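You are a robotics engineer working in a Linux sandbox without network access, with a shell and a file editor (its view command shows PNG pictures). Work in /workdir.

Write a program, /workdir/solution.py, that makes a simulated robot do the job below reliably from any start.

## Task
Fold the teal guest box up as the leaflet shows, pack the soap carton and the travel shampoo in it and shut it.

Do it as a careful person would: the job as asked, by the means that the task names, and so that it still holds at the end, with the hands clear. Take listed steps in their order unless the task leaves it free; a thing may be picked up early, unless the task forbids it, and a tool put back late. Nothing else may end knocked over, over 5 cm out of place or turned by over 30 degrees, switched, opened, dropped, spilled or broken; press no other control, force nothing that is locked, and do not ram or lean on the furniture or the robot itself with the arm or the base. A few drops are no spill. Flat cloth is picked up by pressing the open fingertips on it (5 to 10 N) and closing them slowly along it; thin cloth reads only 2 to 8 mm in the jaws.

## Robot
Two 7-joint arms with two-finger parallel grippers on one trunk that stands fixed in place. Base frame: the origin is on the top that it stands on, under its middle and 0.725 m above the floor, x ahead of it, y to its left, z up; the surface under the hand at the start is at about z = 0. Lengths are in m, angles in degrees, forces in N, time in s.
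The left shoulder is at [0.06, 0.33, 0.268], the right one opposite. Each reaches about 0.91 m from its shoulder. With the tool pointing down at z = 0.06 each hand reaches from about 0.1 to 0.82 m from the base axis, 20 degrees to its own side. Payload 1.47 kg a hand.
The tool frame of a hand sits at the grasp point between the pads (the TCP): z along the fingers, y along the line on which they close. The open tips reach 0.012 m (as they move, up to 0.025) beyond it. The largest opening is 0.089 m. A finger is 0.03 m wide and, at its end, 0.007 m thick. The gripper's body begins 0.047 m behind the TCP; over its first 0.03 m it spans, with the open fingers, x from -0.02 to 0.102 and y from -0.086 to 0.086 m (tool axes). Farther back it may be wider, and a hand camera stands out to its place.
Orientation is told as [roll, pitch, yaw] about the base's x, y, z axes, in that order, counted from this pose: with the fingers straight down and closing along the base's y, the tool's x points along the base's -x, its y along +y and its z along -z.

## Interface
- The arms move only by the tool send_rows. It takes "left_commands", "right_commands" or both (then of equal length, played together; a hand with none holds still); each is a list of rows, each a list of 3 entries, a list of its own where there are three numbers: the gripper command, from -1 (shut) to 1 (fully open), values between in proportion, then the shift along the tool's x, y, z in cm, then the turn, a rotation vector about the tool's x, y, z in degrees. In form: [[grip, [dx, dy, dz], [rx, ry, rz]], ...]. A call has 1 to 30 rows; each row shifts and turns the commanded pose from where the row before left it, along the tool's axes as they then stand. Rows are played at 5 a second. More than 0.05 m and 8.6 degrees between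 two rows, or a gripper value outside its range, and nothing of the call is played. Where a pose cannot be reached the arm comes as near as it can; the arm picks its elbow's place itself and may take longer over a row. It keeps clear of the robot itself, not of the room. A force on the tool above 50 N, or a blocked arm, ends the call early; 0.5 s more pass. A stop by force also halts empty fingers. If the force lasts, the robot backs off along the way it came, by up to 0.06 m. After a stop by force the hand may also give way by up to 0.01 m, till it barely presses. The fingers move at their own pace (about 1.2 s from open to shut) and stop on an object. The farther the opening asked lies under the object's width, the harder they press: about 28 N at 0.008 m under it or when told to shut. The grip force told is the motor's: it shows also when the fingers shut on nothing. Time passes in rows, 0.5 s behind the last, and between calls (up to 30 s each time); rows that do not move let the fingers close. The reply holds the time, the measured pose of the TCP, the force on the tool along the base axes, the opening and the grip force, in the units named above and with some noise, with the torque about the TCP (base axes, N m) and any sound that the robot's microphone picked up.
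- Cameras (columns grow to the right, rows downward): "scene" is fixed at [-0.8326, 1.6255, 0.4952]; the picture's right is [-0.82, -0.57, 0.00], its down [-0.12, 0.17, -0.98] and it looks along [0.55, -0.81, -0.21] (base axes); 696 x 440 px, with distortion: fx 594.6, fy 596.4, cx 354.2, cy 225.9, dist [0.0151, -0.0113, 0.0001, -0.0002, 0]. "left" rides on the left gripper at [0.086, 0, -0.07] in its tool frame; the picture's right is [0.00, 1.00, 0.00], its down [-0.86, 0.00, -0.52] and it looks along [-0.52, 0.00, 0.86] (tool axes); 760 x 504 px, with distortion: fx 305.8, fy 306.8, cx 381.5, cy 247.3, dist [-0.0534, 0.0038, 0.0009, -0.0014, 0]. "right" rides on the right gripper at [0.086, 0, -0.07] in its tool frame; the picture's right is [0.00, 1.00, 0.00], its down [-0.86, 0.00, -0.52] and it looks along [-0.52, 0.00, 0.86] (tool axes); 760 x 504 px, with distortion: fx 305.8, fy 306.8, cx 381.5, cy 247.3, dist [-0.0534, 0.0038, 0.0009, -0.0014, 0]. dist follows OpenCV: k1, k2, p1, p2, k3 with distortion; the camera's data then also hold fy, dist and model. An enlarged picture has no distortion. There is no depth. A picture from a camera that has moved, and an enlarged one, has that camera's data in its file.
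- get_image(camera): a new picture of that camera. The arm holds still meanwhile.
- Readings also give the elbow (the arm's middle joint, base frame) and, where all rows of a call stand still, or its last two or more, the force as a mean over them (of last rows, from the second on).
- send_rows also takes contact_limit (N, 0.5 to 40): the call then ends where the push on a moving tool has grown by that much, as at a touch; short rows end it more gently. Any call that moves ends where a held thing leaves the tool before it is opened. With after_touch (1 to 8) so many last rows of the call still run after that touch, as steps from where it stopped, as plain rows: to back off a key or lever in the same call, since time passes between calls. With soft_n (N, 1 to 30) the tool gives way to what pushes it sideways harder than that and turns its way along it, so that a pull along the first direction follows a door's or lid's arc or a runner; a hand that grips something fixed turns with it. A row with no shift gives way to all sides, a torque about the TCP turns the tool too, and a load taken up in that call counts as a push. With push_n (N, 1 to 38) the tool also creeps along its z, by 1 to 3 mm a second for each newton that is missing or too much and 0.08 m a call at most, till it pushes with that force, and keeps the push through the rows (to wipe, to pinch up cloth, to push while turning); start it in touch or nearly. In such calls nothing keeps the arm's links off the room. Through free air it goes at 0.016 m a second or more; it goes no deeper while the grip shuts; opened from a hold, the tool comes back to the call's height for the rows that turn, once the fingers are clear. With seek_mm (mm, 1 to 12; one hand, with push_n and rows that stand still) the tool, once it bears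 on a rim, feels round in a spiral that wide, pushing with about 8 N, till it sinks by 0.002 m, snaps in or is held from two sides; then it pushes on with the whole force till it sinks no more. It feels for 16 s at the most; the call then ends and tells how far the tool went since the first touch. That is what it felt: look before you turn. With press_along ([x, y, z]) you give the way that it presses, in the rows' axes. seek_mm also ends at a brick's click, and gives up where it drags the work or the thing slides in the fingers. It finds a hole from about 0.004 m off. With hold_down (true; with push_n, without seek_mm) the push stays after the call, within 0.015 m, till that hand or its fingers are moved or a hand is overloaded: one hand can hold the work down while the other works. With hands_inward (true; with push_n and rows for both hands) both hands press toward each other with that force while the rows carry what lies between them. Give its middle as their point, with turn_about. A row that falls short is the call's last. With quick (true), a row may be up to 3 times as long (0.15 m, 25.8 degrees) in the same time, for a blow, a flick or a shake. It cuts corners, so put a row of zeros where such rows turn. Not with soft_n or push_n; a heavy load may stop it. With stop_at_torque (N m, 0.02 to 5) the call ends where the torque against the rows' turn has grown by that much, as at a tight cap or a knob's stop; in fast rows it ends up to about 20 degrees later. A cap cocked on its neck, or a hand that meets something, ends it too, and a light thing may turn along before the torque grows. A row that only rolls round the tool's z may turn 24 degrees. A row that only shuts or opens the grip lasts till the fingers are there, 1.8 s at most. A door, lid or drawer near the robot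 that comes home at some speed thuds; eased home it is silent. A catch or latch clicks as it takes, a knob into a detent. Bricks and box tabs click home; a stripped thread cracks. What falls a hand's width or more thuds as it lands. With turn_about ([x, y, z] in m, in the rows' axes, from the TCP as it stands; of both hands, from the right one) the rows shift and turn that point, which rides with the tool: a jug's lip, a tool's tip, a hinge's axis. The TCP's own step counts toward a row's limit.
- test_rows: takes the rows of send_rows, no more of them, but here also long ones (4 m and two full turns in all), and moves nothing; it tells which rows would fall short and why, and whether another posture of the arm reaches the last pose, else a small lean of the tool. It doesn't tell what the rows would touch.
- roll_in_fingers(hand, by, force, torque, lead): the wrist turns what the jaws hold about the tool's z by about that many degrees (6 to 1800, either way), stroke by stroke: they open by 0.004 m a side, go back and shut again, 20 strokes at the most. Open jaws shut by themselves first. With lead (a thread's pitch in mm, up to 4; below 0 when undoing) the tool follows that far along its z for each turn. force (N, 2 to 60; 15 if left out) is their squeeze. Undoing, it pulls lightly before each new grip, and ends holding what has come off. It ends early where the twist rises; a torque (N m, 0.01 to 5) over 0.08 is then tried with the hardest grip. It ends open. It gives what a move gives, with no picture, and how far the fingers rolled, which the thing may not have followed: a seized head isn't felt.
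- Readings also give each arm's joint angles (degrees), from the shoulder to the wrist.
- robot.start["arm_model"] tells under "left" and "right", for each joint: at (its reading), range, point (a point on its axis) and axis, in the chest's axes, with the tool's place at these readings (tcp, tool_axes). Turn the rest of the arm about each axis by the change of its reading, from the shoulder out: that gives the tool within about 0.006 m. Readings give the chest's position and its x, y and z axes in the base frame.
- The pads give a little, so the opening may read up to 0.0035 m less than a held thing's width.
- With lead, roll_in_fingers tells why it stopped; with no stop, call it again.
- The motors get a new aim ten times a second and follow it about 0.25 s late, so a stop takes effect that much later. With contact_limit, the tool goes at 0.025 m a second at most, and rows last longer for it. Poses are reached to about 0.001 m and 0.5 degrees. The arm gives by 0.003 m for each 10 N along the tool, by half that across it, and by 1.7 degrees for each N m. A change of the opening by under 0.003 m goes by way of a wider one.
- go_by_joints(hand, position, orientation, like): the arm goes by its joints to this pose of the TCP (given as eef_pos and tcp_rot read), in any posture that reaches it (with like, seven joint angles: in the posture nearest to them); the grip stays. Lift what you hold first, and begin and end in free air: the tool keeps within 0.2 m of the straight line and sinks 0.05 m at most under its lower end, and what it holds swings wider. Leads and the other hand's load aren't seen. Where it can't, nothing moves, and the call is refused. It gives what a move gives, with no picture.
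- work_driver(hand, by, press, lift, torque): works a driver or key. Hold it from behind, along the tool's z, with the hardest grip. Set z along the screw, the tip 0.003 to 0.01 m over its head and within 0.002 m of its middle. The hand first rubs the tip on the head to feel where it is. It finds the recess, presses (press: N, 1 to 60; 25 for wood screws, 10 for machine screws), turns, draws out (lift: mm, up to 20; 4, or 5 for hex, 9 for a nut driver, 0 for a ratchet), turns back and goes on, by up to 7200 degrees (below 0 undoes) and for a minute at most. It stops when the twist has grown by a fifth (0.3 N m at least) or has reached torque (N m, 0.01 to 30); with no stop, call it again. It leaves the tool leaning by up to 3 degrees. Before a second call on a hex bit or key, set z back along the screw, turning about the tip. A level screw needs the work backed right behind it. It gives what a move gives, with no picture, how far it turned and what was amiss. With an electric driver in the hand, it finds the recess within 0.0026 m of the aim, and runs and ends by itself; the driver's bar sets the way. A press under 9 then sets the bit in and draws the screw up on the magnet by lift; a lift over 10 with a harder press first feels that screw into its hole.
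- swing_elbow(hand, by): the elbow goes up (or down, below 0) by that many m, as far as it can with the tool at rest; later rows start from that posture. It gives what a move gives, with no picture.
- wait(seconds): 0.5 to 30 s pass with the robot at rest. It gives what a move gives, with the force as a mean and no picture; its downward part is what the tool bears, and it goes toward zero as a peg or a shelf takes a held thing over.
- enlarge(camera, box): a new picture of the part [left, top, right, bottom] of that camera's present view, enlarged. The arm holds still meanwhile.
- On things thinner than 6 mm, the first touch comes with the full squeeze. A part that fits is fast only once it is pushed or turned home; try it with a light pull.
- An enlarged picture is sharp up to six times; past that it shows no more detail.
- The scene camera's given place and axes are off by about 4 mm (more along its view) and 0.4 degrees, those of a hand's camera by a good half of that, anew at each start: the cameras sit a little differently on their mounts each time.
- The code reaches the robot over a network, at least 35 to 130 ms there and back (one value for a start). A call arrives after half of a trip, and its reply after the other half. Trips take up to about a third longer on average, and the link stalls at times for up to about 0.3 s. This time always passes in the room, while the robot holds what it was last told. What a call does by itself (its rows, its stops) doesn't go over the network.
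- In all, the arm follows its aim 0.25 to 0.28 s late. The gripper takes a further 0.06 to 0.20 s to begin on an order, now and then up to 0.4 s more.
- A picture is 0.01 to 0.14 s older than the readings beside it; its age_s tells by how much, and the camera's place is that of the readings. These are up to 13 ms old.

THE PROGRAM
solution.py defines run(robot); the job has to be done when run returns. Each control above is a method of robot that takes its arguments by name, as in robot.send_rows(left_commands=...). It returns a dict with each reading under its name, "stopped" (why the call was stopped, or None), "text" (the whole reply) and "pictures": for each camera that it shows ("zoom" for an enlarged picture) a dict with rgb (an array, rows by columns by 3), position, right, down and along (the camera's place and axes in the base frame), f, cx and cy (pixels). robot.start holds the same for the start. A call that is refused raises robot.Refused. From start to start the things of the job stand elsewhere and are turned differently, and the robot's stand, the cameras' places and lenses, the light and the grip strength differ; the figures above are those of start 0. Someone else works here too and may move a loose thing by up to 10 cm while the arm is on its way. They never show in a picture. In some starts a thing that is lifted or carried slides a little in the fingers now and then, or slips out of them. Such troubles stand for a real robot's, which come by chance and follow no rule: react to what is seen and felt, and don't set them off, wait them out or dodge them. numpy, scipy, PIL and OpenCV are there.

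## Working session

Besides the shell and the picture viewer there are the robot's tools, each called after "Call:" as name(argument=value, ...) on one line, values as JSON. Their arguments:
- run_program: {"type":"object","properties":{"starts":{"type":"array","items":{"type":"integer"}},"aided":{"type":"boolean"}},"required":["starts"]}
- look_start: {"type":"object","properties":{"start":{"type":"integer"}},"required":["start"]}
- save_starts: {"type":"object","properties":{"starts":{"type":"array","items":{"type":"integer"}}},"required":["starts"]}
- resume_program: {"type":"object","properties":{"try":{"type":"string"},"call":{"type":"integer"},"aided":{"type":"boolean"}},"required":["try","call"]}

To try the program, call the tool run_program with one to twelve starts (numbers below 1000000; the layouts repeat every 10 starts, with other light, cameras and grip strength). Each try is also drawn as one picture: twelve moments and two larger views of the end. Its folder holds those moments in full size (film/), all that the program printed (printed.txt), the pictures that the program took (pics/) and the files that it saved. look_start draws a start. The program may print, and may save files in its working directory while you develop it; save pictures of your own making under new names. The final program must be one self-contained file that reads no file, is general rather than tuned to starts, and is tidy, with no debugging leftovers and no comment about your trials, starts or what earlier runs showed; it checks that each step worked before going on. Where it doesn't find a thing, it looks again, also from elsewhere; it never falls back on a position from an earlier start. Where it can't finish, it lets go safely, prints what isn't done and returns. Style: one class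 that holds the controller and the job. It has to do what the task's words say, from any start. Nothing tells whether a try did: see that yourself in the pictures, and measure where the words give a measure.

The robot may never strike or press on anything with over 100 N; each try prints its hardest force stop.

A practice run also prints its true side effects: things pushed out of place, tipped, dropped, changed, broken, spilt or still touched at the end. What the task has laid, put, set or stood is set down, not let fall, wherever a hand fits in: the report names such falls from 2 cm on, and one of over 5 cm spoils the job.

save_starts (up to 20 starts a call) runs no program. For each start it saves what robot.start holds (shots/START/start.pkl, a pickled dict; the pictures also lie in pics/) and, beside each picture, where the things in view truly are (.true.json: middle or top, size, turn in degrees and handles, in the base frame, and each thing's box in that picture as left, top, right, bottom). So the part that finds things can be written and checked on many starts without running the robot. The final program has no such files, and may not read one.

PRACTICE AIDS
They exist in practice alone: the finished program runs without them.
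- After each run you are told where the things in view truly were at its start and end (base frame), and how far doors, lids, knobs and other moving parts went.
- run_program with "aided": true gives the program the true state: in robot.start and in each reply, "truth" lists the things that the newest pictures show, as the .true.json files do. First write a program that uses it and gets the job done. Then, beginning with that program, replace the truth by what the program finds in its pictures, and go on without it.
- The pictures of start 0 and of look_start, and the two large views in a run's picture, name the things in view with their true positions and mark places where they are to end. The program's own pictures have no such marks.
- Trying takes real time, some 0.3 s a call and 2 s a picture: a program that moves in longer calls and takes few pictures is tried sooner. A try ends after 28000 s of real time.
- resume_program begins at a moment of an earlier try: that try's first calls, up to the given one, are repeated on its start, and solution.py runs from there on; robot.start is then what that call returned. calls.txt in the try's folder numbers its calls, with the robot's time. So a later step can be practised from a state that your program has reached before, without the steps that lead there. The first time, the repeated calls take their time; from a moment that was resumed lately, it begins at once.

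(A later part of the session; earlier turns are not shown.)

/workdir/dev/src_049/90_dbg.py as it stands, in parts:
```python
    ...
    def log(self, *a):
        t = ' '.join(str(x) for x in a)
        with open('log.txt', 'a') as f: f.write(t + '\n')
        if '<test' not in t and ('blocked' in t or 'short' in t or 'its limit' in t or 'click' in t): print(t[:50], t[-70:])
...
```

```bash
cd /workdir; python3 - <<'EOF'
import re,glob,numpy as np
rows=[]
for r in sorted(glob.glob('runs/049_start60[0-3]')):
    T={int(l.split()[0]):float(l.split()[1]) for l in open(r+'/calls.txt') if l.split()[0].isdigit()}
    last={}
    for l in open(r+'/log.txt'):
        m=re.match(r'\[(\d+) \d+s\] (\S+) ([lr]) p=\[([^\]]*)\].* j=\[([^\]]*)\]',l)
        if not m: continue
        n=int(m[1]); p=np.array(m[4].split(),float); j=np.array(m[5].split(),float)
        if m[2].startswith('by_joints') and m[3] in last and n-1 in T and ('bring' in m[2] or len(rows)%5==0):
            rows.append((abs(j-last[m[3]][1]).max(),np.linalg.norm(p-last[m[3]][0]),T[n]-T[n-1],m[2][10:],int(abs(j-last[m[3]][1]).argmax())))
        elif m[2].startswith('by_joints'): rows.append(None)
        last[m[3]]=p,j
for x in sorted(r for r in rows if r)[8::2]: print('%4.0f deg %.3f m %.1f s %s j%d'%x)
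EOF
sed -n '/def by_joints/,/def make_room/p' dev/src/10_arms.py
```

```text
   1 deg 0.002 m 1.0 s true_up<rise j2
   1 deg 0.003 m 0.8 s true_up<rise j1
   1 deg 0.004 m 0.8 s true_up<rise j3
   2 deg 0.004 m 0.8 s true_up<travel j1
   2 deg 0.007 m 0.8 s true_up<rise j5
  19 deg 0.112 m 1.4 s travel<fold_flap j0
  30 deg 0.093 m 1.3 s travel<bring_over j6
  42 deg 0.141 m 1.7 s travel<bring_over j6
  44 deg 0.252 m 1.7 s travel<park j6
  48 deg 0.094 m 1.7 s travel<bring_over j6
  51 deg 0.118 m 1.9 s travel<bring_over j0
  52 deg 0.315 m 2.0 s travel<bring_over j6
  57 deg 0.250 m 2.1 s travel<bring_over j0
  61 deg 0.143 m 2.1 s travel<bring_over j6
  71 deg 0.140 m 2.2 s travel<park j6
  73 deg 0.226 m 2.3 s travel<fold_flap j6
  88 deg 0.270 m 2.6 s travel<hold_down j6
  96 deg 0.023 m 2.7 s travel<survey j6
 114 deg 0.190 m 3.0 s travel<crease_lid_flaps j6
 156 deg 0.342 m 6.0 s travel<survey j6
    def by_joints(self, hand, pose, posture):
        """Goes to the pose in the posture nearest to `posture`. False if the arm finds no way."""
        orientation = Rotation.from_matrix(pose.axes @ tool(-X).T).as_euler("xyz", degrees=True)
        try:
            self.reply = self.listen(self.robot.go_by_joints(hand=hand, position=tcp_of(pose).tolist(),
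                                                             orientation=orientation.tolist(), like=posture.tolist()))
        except self.robot.Refused:
            self.log('   <refused', hand, pose.tip, str(__import__('sys').exc_info()[1])[:200])  #dbg
            return False
        self.aim[hand], self.holder = pose, None if self.holder == hand else self.holder
        self.dbg_row({hand: [pose]}, {"joints": posture.round()})  #dbg
        return True

    def joint_route(self, hand, across, posture):
        """Stations on or above the rows `across`, with postures, between which the arm sags and swings out least."""
        routes, now = [], self.joints(hand)
        allowed = max(0.0, *(self.crowding(hand, joints).max() for joints in (now, posture)))
        for count, anew, reach in ((1, False, 0.265), (2, False, 0.265), (2, True, 0.265), (3, False, 0.265), (3, True, 0.265),
                                   (2, True, 0.33), (3, True, 0.33), (5, False, 0.265), (5, True, 0.265), (5, True, 0.31)):
            stations = [self.at_arms_length(hand, lifted(across[max(len(across) * k // count - 1, 0)], 0.01), reach)
                        for k in range(1, count)]
            if reach > 0.3 and any(np.linalg.norm(pose.tip - self.aim[OTHER[hand]].tip) < 0.2 for pose in stations):
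                continue
            postures = [self.best_posture(hand, [station])[1] if anew else
                        self.solve(hand, now + (posture - now) * (k + 1) / count, station, 6)
                        for k, station in enumerate(stations)] + [posture]
            passed = [first + share * (second - first) for first, second in zip([now] + postures, postures)
                      for share in (0.25, 0.5, 0.75, 1.0)]
            track = np.array([self.chain(hand, joints)[0] for joints in [now] + passed])
            sag = track[[0, -1], 2].min() - track[:, 2].min()
            overhang = track[:, 0].max() - max(self.front_limit(hand) + 0.008, *track[[0, -1], 0])
            crowding = max(self.crowding(hand, joints).max() for joints in passed) - allowed
            trouble = max(sag - 0.008, crowding - 0.006, overhang / 2)
            routes.append((max(trouble, 0.0) + 0.001 * count, sag, list(zip(stations + across[-1:], postures))))
            if trouble < 0.002:
                break
        self.log('   <route', hand, [round(float(route[0]), 3) for route in routes])  #dbg
        return min(routes, key=lambda route: route[0])[1:]

    def travel(self, hand, goal, height, then=()):
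        """Up to `height`, across, and down to `goal`, in a posture that also suits the poses `then`."""
        self.rise(hand, height)
        above = goal._replace(tip=np.r_[goal.tip[:2], max(height, goal.tip[2])])
        across = self.level_path(hand, above)
        down = self.line(above, [goal]) if above.tip[2] > goal.tip[2] else []
        last = then[-1] if then else goal
        ahead = down + self.line(goal, [*then, last._replace(tip=np.r_[last.tip[:2], max(height, 0.1, last.tip[2])])])
        if self.worst_crowding(hand, self.joints(hand), across + ahead) < 0.002:
            stopped = self.play({hand: across + down})
        else:
            if abs(self.aim[hand].gap - goal.gap) > 0.001:
                self.play({hand: self.line(self.aim[hand], [self.aim[hand]._replace(gap=goal.gap)])})
            posture = self.best_posture(hand, [above] + ahead)[1]
            sag, route = self.joint_route(hand, across, posture)
            if sag > 0.02 and height < 0.15:
                return self.travel(hand, goal, height + max(sag, 0.04), then)
            arrived = [self.by_joints(hand, *station) for station in route][-1]
            if not arrived:
                detour = Pose(np.array([0.29, SIDE[hand] * 0.3, max(0.2, height)]), tool(X), goal.gap)
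                self.by_joints(hand, detour, self.best_posture(hand, [detour])[1])
                if not any(self.by_joints(hand, pose, posture) for pose in (above, lifted(above, 0.06), lifted(above, 0.14))):
                    raise Failed(f"the {hand} arm finds no way")
            stopped = self.reply["stopped"] or (self.move(hand, goal) if self.aim[hand].tip[2] > goal.tip[2] + 1e-4 else None)
        if not stopped and 0.004 < self.off_aim(hand) < 0.015:
            self.true_up(hand)
        if stopped or self.off_aim(hand) > 0.006:
            self.resync(hand)
            raise Failed(f"the {hand} arm did not get where it was sent")

    def reachable(self, hand, pose):
        """Asks the robot whether some posture of the arm reaches the pose."""
        text = self.robot.test_rows(**{hand + "_commands": [self.row(self.aim[hand], pose)]})["text"]
        self.log('   <test', hand, pose.tip.round(3), text[:260])  #dbg
        return "fall short" not in text or "another posture" in text

    def park(self, hand, y=0.25):
        side = SIDE[hand]
        camera = side * Y if y < 0.3 else X
        self.travel(hand, Pose(np.array([0.29, side * y, 0.12]), tool(camera), self.aim[hand].gap), 0.1)

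    def touch_down(self, hand, floor=-0.003, speed=0.015):
        """Lowers the hand gently till it touches, but no lower than `floor`. True at a touch."""
        last = self.aim[hand]
        stopped = self.move(hand, self.shifted(hand, Z * (floor - last.tip[2])), speed=speed, contact_limit=3)
        self.aim[hand] = last._replace(tip=np.r_[last.tip[:2], self.aim[hand].tip[2]])
        return bool(stopped)

    def press_against(self, hand, direction, most, force=6.0):
        """Steps along the table till an edge pushes back with `force`. False if none does within `most`."""
        gone, table = 0.0, self.measured(hand).tip[2]
        while gone < most:
            bearing, risen = max(self.force(hand)[2], 0.0), self.measured(hand).tip[2] - table
            missing = force + np.dot(self.force(hand), direction) + 0.5 * bearing
            if missing < 0 and risen < 0.0006:
                return True
            step = np.clip(missing * 0.0004, 0.0006 * (missing > 0), 0.0025)
            sink = min(risen, 0.001) if risen >= 0.0006 else -0.0003 * max(bearing - 3.5, 0.0)
            self.play({hand: [self.shifted(hand, direction * step - Z * sink)] * 3})
            gone += max(step, 0.001)
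        return missing < 2

    def hold_down(self, hand, point, axes):
        """Pins the card to the table with shut fingers; the push stays till the hand is moved."""
        low = Pose(point + Z * 0.008, axes, 0.0)
        self.travel(hand, lifted(low, 0.082), 0.09, then=[low])
        posture = self.solve(hand, self.joints(hand), low, 6)
        if abs(posture[1]) < 15 and abs(posture[2]) > 60:       # so near the shoulder's singularity the arm trembles
            self.by_joints(hand, self.aim[hand], self.solve(hand, self.joints(hand), self.aim[hand], 8, 0.15))
        self.move(hand, low)
        self.touch_down(hand)
        self.press_on(hand)

    def press_on(self, hand):
        self.move(hand, self.shifted(hand, -Z * 0.0003 * max(12 - self.force(hand)[2], 0)), speed=0.008)
        for _ in range(3):
            if not self.play({hand: [self.aim[hand]] * 5}, push_n=18, hold_down=True):
                break
        self.resync(hand)
        self.holder = hand

    def ease(self, hand, points):
        """How far (m) points lie inside the part of the table where an upright hand works easily."""
        points = np.asarray(points)[..., :2]
        own, other = (np.linalg.norm(points - self.shoulder(h)[:2], axis=-1) for h in (hand, OTHER[hand]))
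        nearest = 0.22 if self.roomy(hand) else 0.25
        return np.minimum.reduce([own - nearest, 0.6 - own, other - 0.22, np.linalg.norm(points, axis=-1) - 0.14,
                                  points[..., 0] - 0.11, 0.33 - points[..., 0]])

    def body_clearance(self, pose):
        """How far (m) a hand stays from the arms' bases and the camera pole, and before the gap between them."""
        outline, wrist = hand_outline(pose), drawn_back(pose, 0.25).tip
        bases = [np.linalg.norm((outline - self.shoulder(hand))[:, :2], axis=1).min() - 0.08 for hand in HANDS]
        pole = np.linalg.norm(outline[:, :2] - [0.005, 0.0], axis=1).min() - 0.058
        return min(*bases, pole, max(wrist[0] + 0.02, abs(wrist[1]) - 0.45))

    def make_room(self, hand, *points):
```

```bash
cd /workdir/dev; grep -n "self.lost\b.*=\|self.packed" src/10_arms.py src/20_card.py | head; sed -n '/def __init__/,/^    def [a-z]*(/p' src/10_arms.py | head -40; sed -n 60,125p fake.py
```

```text
src/10_arms.py:16:        self.lost, self.unsure = {"box", *ITEMS}, True
src/10_arms.py:17:        self.items, self.packed, self.held, self.grips_tried = {}, {}, None, []
    def __init__(self, robot):
        self.robot = robot
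        self.reply = robot.start
        self.arm_model = robot.start["arm_model"]
        self.chest = np.array(robot.start["chest position"])
        self.aim = {hand: self.measured(hand) for hand in HANDS}
        self.room = {hand: max(ELBOW_ROOM, SIDE[hand] * self.aim[hand].tip[1]) for hand in HANDS}
        self.work_y, self.roomy_side = 0.0, 1
        for hand in HANDS:
            self.room[hand] += max(0.0, self.crowding(hand, self.joints(hand))[0])
        self.centre, self.axes = None, None
        self.folds, self.last_seen = dict.fromkeys(BLANK, 0.0), dict.fromkeys(BLANK, 0.0)
        self.mounts = {hand: np.zeros(6) for hand in HANDS}
        self.crease_angles = {name: CREASES[kind(name)].angle for name in BLANK if kind(name) in CREASES}
        self.lost, self.unsure = {"box", *ITEMS}, True
        self.items, self.packed, self.held, self.grips_tried = {}, {}, None, []
        self.holder, self.clicks, self.rolled, self.locked = None, 0, {}, []
        self.dbg_init()  #dbg

    # ------------------------------------------------------------------ readings

    def measured(self, hand, gap=None):
    def send_rows(s,**kw):
        n=max(len(kw.get(h+'_commands',[])) for h in s.m.HANDS); assert 1<=n<=30
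        for i in range(n):
            for h in s.m.HANDS:
                if h+'_commands' in kw:
                    g,d,r=kw[h+'_commands'][i]; assert np.linalg.norm(d)<=5 and np.linalg.norm(r)<=8.6,(d,r,s.where())
                    p=s.p[h]; tcp=s.m.tcp_of(p)+p.axes@np.array(d)/100; ax=p.axes@Rot.from_rotvec(r,degrees=True).as_matrix(); gap=(g+1)/2*s.m.OPEN
                    s.p[h]=s.m.Pose(tcp+ax[:,2]*s.m.finger_length(gap),ax,gap); s.q[h]=s.k.solve(h,s.q[h],s.p[h],3); s.check(h)
        s.t+=0.2*n+0.65; return s.reply()
    def swing_elbow(s,hand,by):
        s.q[hand]=s.k.best_posture(hand,[s.p[hand],s.m.lifted(s.p[hand],0.1)])[1]; s.t+=2; return s.reply()
    def test_rows(s,**kw): return {'text':'ok'}
    def go_by_joints(s,hand,position,orientation,like):
        ax=Rot.from_euler('xyz',orientation,degrees=True).as_matrix()@s.m.tool(-s.m.X); gap=s.p[hand].gap; z0=s.p[hand].tip[2]
        goal=s.m.Pose(np.array(position)+ax[:,2]*s.m.finger_length(gap),ax,gap); q1=s.k.solve(hand,np.array(like),goal,6); q0=s.q[hand]
        for a in np.linspace(0,1,8)[1:]:
            s.q[hand]=q0+a*(q1-q0); t,f,_,_=s.k.chain(hand,s.q[hand]); s.p[hand]=s.m.Pose(t+f[:,2]*s.m.finger_length(gap),f,gap); s.check(hand)
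            dip=min(z0,goal.tip[2])-s.p[hand].tip[2]
            if dip>0.012: s.note(hand[0]+' dip',dip)
        s.p[hand]=goal; s.t+=1+np.abs(q1-q0).max()/50; return s.reply()
def go(start):
    m=types.ModuleType('sol'); exec(compile(open('/workdir/solution.py').read(),'solution.py','exec'),m.__dict__); m.FAKE=True
    T=truth(start); J=m.Job; J.peek=lambda *a:None; J.view=lambda s,h:h; J.slid_in_fingers=lambda *a:0.0
    bad=[int(x) for x in os.environ.get('BAD','').split()]; count=[0]
    def look(s,v):
        count[0]+=1; s.log('   look',count[0],r.where())
        if count[0] in bad: return False
        s.last_seen=dict(s.folds); return True
    def find_box(s,v):
        if s.centre is None: s.set_frame(T['teal guest box']['centre'],T['teal guest box']['yaw'])
        return True
    def find_item(s,v,k,share=1):
        t=T[dict(soap='soap carton',shampoo='travel shampoo')[k]]
        if k not in s.items: s.items[k]=m.Item(np.array(t['centre']),t['yaw'],m.ITEMS[k],1)
        return True
    J.look,J.find_box,J.find_item=look,find_box,find_item; J.cover=lambda *a:0
    os.makedirs(f'/tmp/fake{start}',exist_ok=True); os.chdir(f'/tmp/fake{start}'); open('log.txt','w')
    r=Fake(start,m); j=m.Job(r); r.k.room=j.room; r.job=j; r.far=[['',0,0,-1]]; j.note=lambda *a:None; j.truth={}; t0=time.process_time()
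    out=[]; log=j.log
    def mylog(*a):
        if 'DONE' in str(a[0]): out.append(f'{r.t:.0f}')
        log(*a)
    j.log=mylog
    if os.environ.get('LID'):
        j.survey(); j.unsure=False; j.set_frame((0.29,j.work_y),90); j.folds.update({k:90. for k in j.folds if k!='floor'}); j.folds.update({'front':84.,'back':84.,'lid':-39.,'tuck':0.,('wing',1):0.,('wing',-1):0.}); j.prepare_lid(); j.close_box()
    else: j.do()
    print(f'== {start} t=',' '.join(out),'calls',j.robot.n,'looks',count[0],f'cpu {time.process_time()-t0:.0f}')
    print('  ',' '.join(l.strip() for l in open('log.txt') if '<carry' in l[:12] or '<pick' in l[:12]), 'drags',sum('touch_down<drag' in l for l in open('log.txt')))
    print('   over x/z/wall:',' | '.join(f'{a} {b:.3f} {c:.3f} {d:.3f}' for a,b,c,d in r.far if a))
    for (w,k),v in r.notes.items():
        if abs(v)>float(os.environ.get('TH',0.012)) or 'hands' in k: print('    ',w,k,f'{v:.3f}')
if __name__=='__main__':
    for a in sys.argv[1:]: go(int(a))
```

```bash
cd /workdir; wc -l dev/src/*; cat dev/src/60_items.py
```

```text
   237 dev/src/00_head.py
   380 dev/src/10_arms.py
    51 dev/src/20_card.py
   370 dev/src/25_see.py
    66 dev/src/30_look.py
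   338 dev/src/40_flat.py
   153 dev/src/50_walls.py
   160 dev/src/60_items.py
   140 dev/src/70_lid.py
    70 dev/src/80_job.py
    80 dev/src/90_dbg.py
  2045 total
    # ------------------------------------------------------------------ soap and shampoo

    def item_grasp(self, name, camera, lean):
        """A grasp across an item's width with the camera over one end, the hand leaning towards an end."""
        centre, yaw, (_, width, height), _ = self.items[name]
        along, (offset, slack) = turn(Z, yaw) @ X, LEANS[abs(lean)]
        tip = centre + along * offset * np.sign(lean)
        tip[2] = (0.011 if lean == 0 else 0.003 + FINGER / 2 * abs(sind(lean))) + max(height - 0.024, 0.0) / 2
        return Pose(tip, turn(np.cross(Z, along), lean) @ tool(camera * along), width + slack)

    def easiest_grasp(self, name):
        """The hand, and the camera's end and the lean as `item_grasp` takes them."""
        across = {hand: np.linalg.norm((self.items[name].centre - self.shoulder(hand))[:2]) for hand in HANDS}
        ways, plans = [], []
        for hand, camera, lean in product(HANDS, (1, -1), {side * lean for lean in LEANS for side in (1, -1)}):
            grasp = self.item_grasp(name, camera, lean)
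            failures = sum(hand == tried.hand and np.allclose(grasp.tip, tried.grasp.tip, atol=0.01)
                           and np.allclose(grasp.axes, tried.grasp.axes, atol=0.12) for tried in self.grips_tried)
            effort = abs(lean) + 100 * across[hand] + max(abs(self.wrist_angle(hand, grasp)) - 120, 0) / 10 - 0.1 * camera
            ways.append((failures, effort, hand, camera, lean))
        for failures, _, hand, camera, lean in sorted(ways):
            grasp = self.item_grasp(name, camera, lean)
            poses = [drawn_back(grasp, 0.08), grasp]
            merit = min(0.7 - across[hand], *map(self.body_clearance, poses))
            if merit > -0.015:
                merit = min(merit, 0.004 - self.best_posture(hand, poses)[0])
            else:
                merit -= 1
            if merit > -0.03:
                self.make_room(hand, grasp.tip)
                merit -= 0.5 * (not all(self.reachable(hand, pose) for pose in poses))
            self.log('   <way', name, hand, camera, lean, failures, round(merit, 3))  #dbg
            plans.append((merit - 0.02 * failures, hand, camera, lean))
            if plans[-1][0] > 0:
                break
        return max(plans)[1:]

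    def pick(self, name):
        """Lifts an item. Returns the grip on it."""
        self.lost.add(name)
        hand, camera, lean = self.easiest_grasp(name)
        grasp, width = self.item_grasp(name, camera, lean), self.items[name].size[1]
        self.log('   <pick', name, hand, camera, lean)  #dbg
        self.grips_tried.append(Grip(name, hand, grasp, camera, lean))
        self.make_room(hand, grasp.tip)
        self.travel(hand, drawn_back(grasp, 0.08), 0.1, then=[grasp])
        self.check_item(hand, name)
        grasp = self.item_grasp(name, camera, lean)
        self.move(hand, drawn_back(grasp, 0.045), speed=0.08)
        touched = self.move(hand, grasp, speed=0.025, contact_limit=10)
        if np.linalg.norm(self.measured(hand, grasp.gap).tip - grasp.tip) > 0.006:
            raise Failed(f"a finger came down on the {name}" if touched else f"the {hand} hand does not reach the {name}")
        self.set_gap(hand, width - 0.01)
        if not width - 0.005 < self.width(hand) < width + 0.005:
            self.set_gap(hand, grasp.gap)
            raise Failed(f"the fingers did not take the {name} squarely")
        self.held, self.grips_tried = Grip(name, hand, grasp, camera, lean), []
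        self.move(hand, lifted(drawn_back(self.aim[hand], 0.04 / cosd(lean)), 0.01), speed=0.1)
        self.check_held()
        return self.held

    def check_held(self):
        name = self.held.name
        if self.width(self.held.hand) < self.items[name].size[1] - 0.007:
            self.held = None
            raise Failed(f"the {name} has slipped from the fingers")

    def bring_over(self, pose, height):
        """Carries the held item at `height` to above where the hand's pose is `pose`."""
        hand = self.held.hand
        pose = pose._replace(gap=self.aim[hand].gap)
        self.make_room(hand, pose.tip)
        self.travel(hand, lifted(pose, height - pose.tip[2]), height, then=[pose])
        self.check_held()

    def release(self):
        """Opens the fingers, rises, and looks where the item has come to lie."""
        (name, hand, grasp, camera, _), self.held = self.held, None
        tip, axes, _ = self.aim[hand]
        centre = tip + axes @ grasp.axes.T @ (self.items[name].centre - grasp.tip)
        self.items[name] = self.items[name]._replace(centre=centre, yaw=heading(camera * axes[:, 0]))
        self.set_gap(hand, self.items[name].size[1] + 0.006)
        self.rise(hand, 0.1)
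        view = self.view(hand)
        self.look(view)
        if not self.find_item([view], name):
            raise Failed(f"the {name} is not to be seen where it was put")
        self.lost.discard(name)

    def put_aside(self):
        """Sets the held item down beside the work place, where nothing else lies."""
        name, hand, grasp = self.held[:3]
        centre = self.items[name].centre
        taken = [(corner, 0.07) for corner in self.centre + self.corners() @ self.axes.T]
        taken += [(spot, 0.09) for spot in self.flat_spots()]
        taken += [(self.items[other].centre, 0.14) for other in ITEMS if other != name]
        plans = []
        for y in np.arange(0.345, max(0.35, self.room[hand] - 0.1), 0.06):
            for bearing in (90, -90, 50, -50):
                x = 0.06 + np.sqrt(max(0.23 ** 2 - (y - 0.33) ** 2, 0.0)) - 0.015 * cosd(bearing)
                place, swing = np.array([x, SIDE[hand] * y, centre[2]]), turn(Z, bearing - heading(grasp.axes[:, 0]))
                pose = Pose(place + swing @ (grasp.tip - centre), swing @ grasp.axes, grasp.gap)
                free = min(np.linalg.norm((place - spot)[:2]) - margin for spot, margin in taken)
                outward = max(SIDE[hand] * hand_outline(pose)[:, 1]) - self.room[hand]
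                crowding = max(self.best_posture(hand, [lifted(pose, 0.05), pose, lifted(pose, 0.09)])[0], outward / 4)
                twist = abs(self.wrist_angle(hand, pose) - self.wrist_angle(hand, grasp))
                plans.append((min(free, 0.0) - max(crowding, 0.0) - 0.02 * y - 0.005 * cosd(bearing) - 3e-5 * twist, pose))
        self.bring_over(max(plans, key=lambda plan: plan[0])[1], max(0.06, self.aim[hand].tip[2]))
        self.touch_down(hand, floor=grasp.tip[2] - 0.004, speed=0.025)
        self.release()

    def out_of_the_way(self, name):
        centre = self.items[name].centre
        return abs(centre[1]) > 0.325 and panel_at(1000 * (centre[None] - self.centre) @ self.axes)[0] < 0

    def clear_place(self):
        def move_away(name):
            self.pick(name)
            self.put_aside()

        for name in ITEMS:
            self.repeat(lambda: move_away(name), lambda: self.out_of_the_way(name), f"the {name} could not be put aside", 7)

    def place_in_box(self, name):
        """How far (mm) an item lies to the right of the box's middle, or None if it is not inside."""
        u, v, _ = 1000 * self.axes.T @ (self.items[name].centre - self.centre)
        return u if abs(u) < 70 and abs(v) < 40 else None

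    def put_in_box(self):
        """Lowers the held item into the free half of the box, lengthwise between the front and the back wall."""
        name, hand, grasp, camera, _ = self.held
        side = -np.sign(sum(self.packed.values())) or SIDE[hand]

        def over(height, slid=0.0):
            place = self.at(side * (55 - 500 * self.items[name].size[1]), 1.5 + 1000 * slid, 1000 * height)
            return Pose(place, tool(-self.axes[:, 1]), self.aim[hand].gap)

        lowest = grasp.tip[2] + CARD / 1000
        self.bring_over(over(lowest), lowest + 0.077)
        view = self.view(hand)
        self.look(view)
        self.move(hand, over(lowest + 0.07, self.slid_in_fingers(view, name, camera)), speed=0.05)
        self.touch_down(hand, floor=lowest - 0.004, speed=0.025)
        self.check_held()
        if self.measured(hand).tip[2] > lowest + 0.03:
            raise Failed(f"the {name} met the box's rim")
        self.release()

    def pack(self):
        def pack_one(name):
            if self.pick(name).lean:
                self.put_aside()
            else:
                self.put_in_box()

        for name in ITEMS:
            self.repeat(lambda: pack_one(name), lambda: self.place_in_box(name) is not None,
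                        f"the {name} could not be packed", tries=9)
            self.packed[name] = self.place_in_box(name)
```

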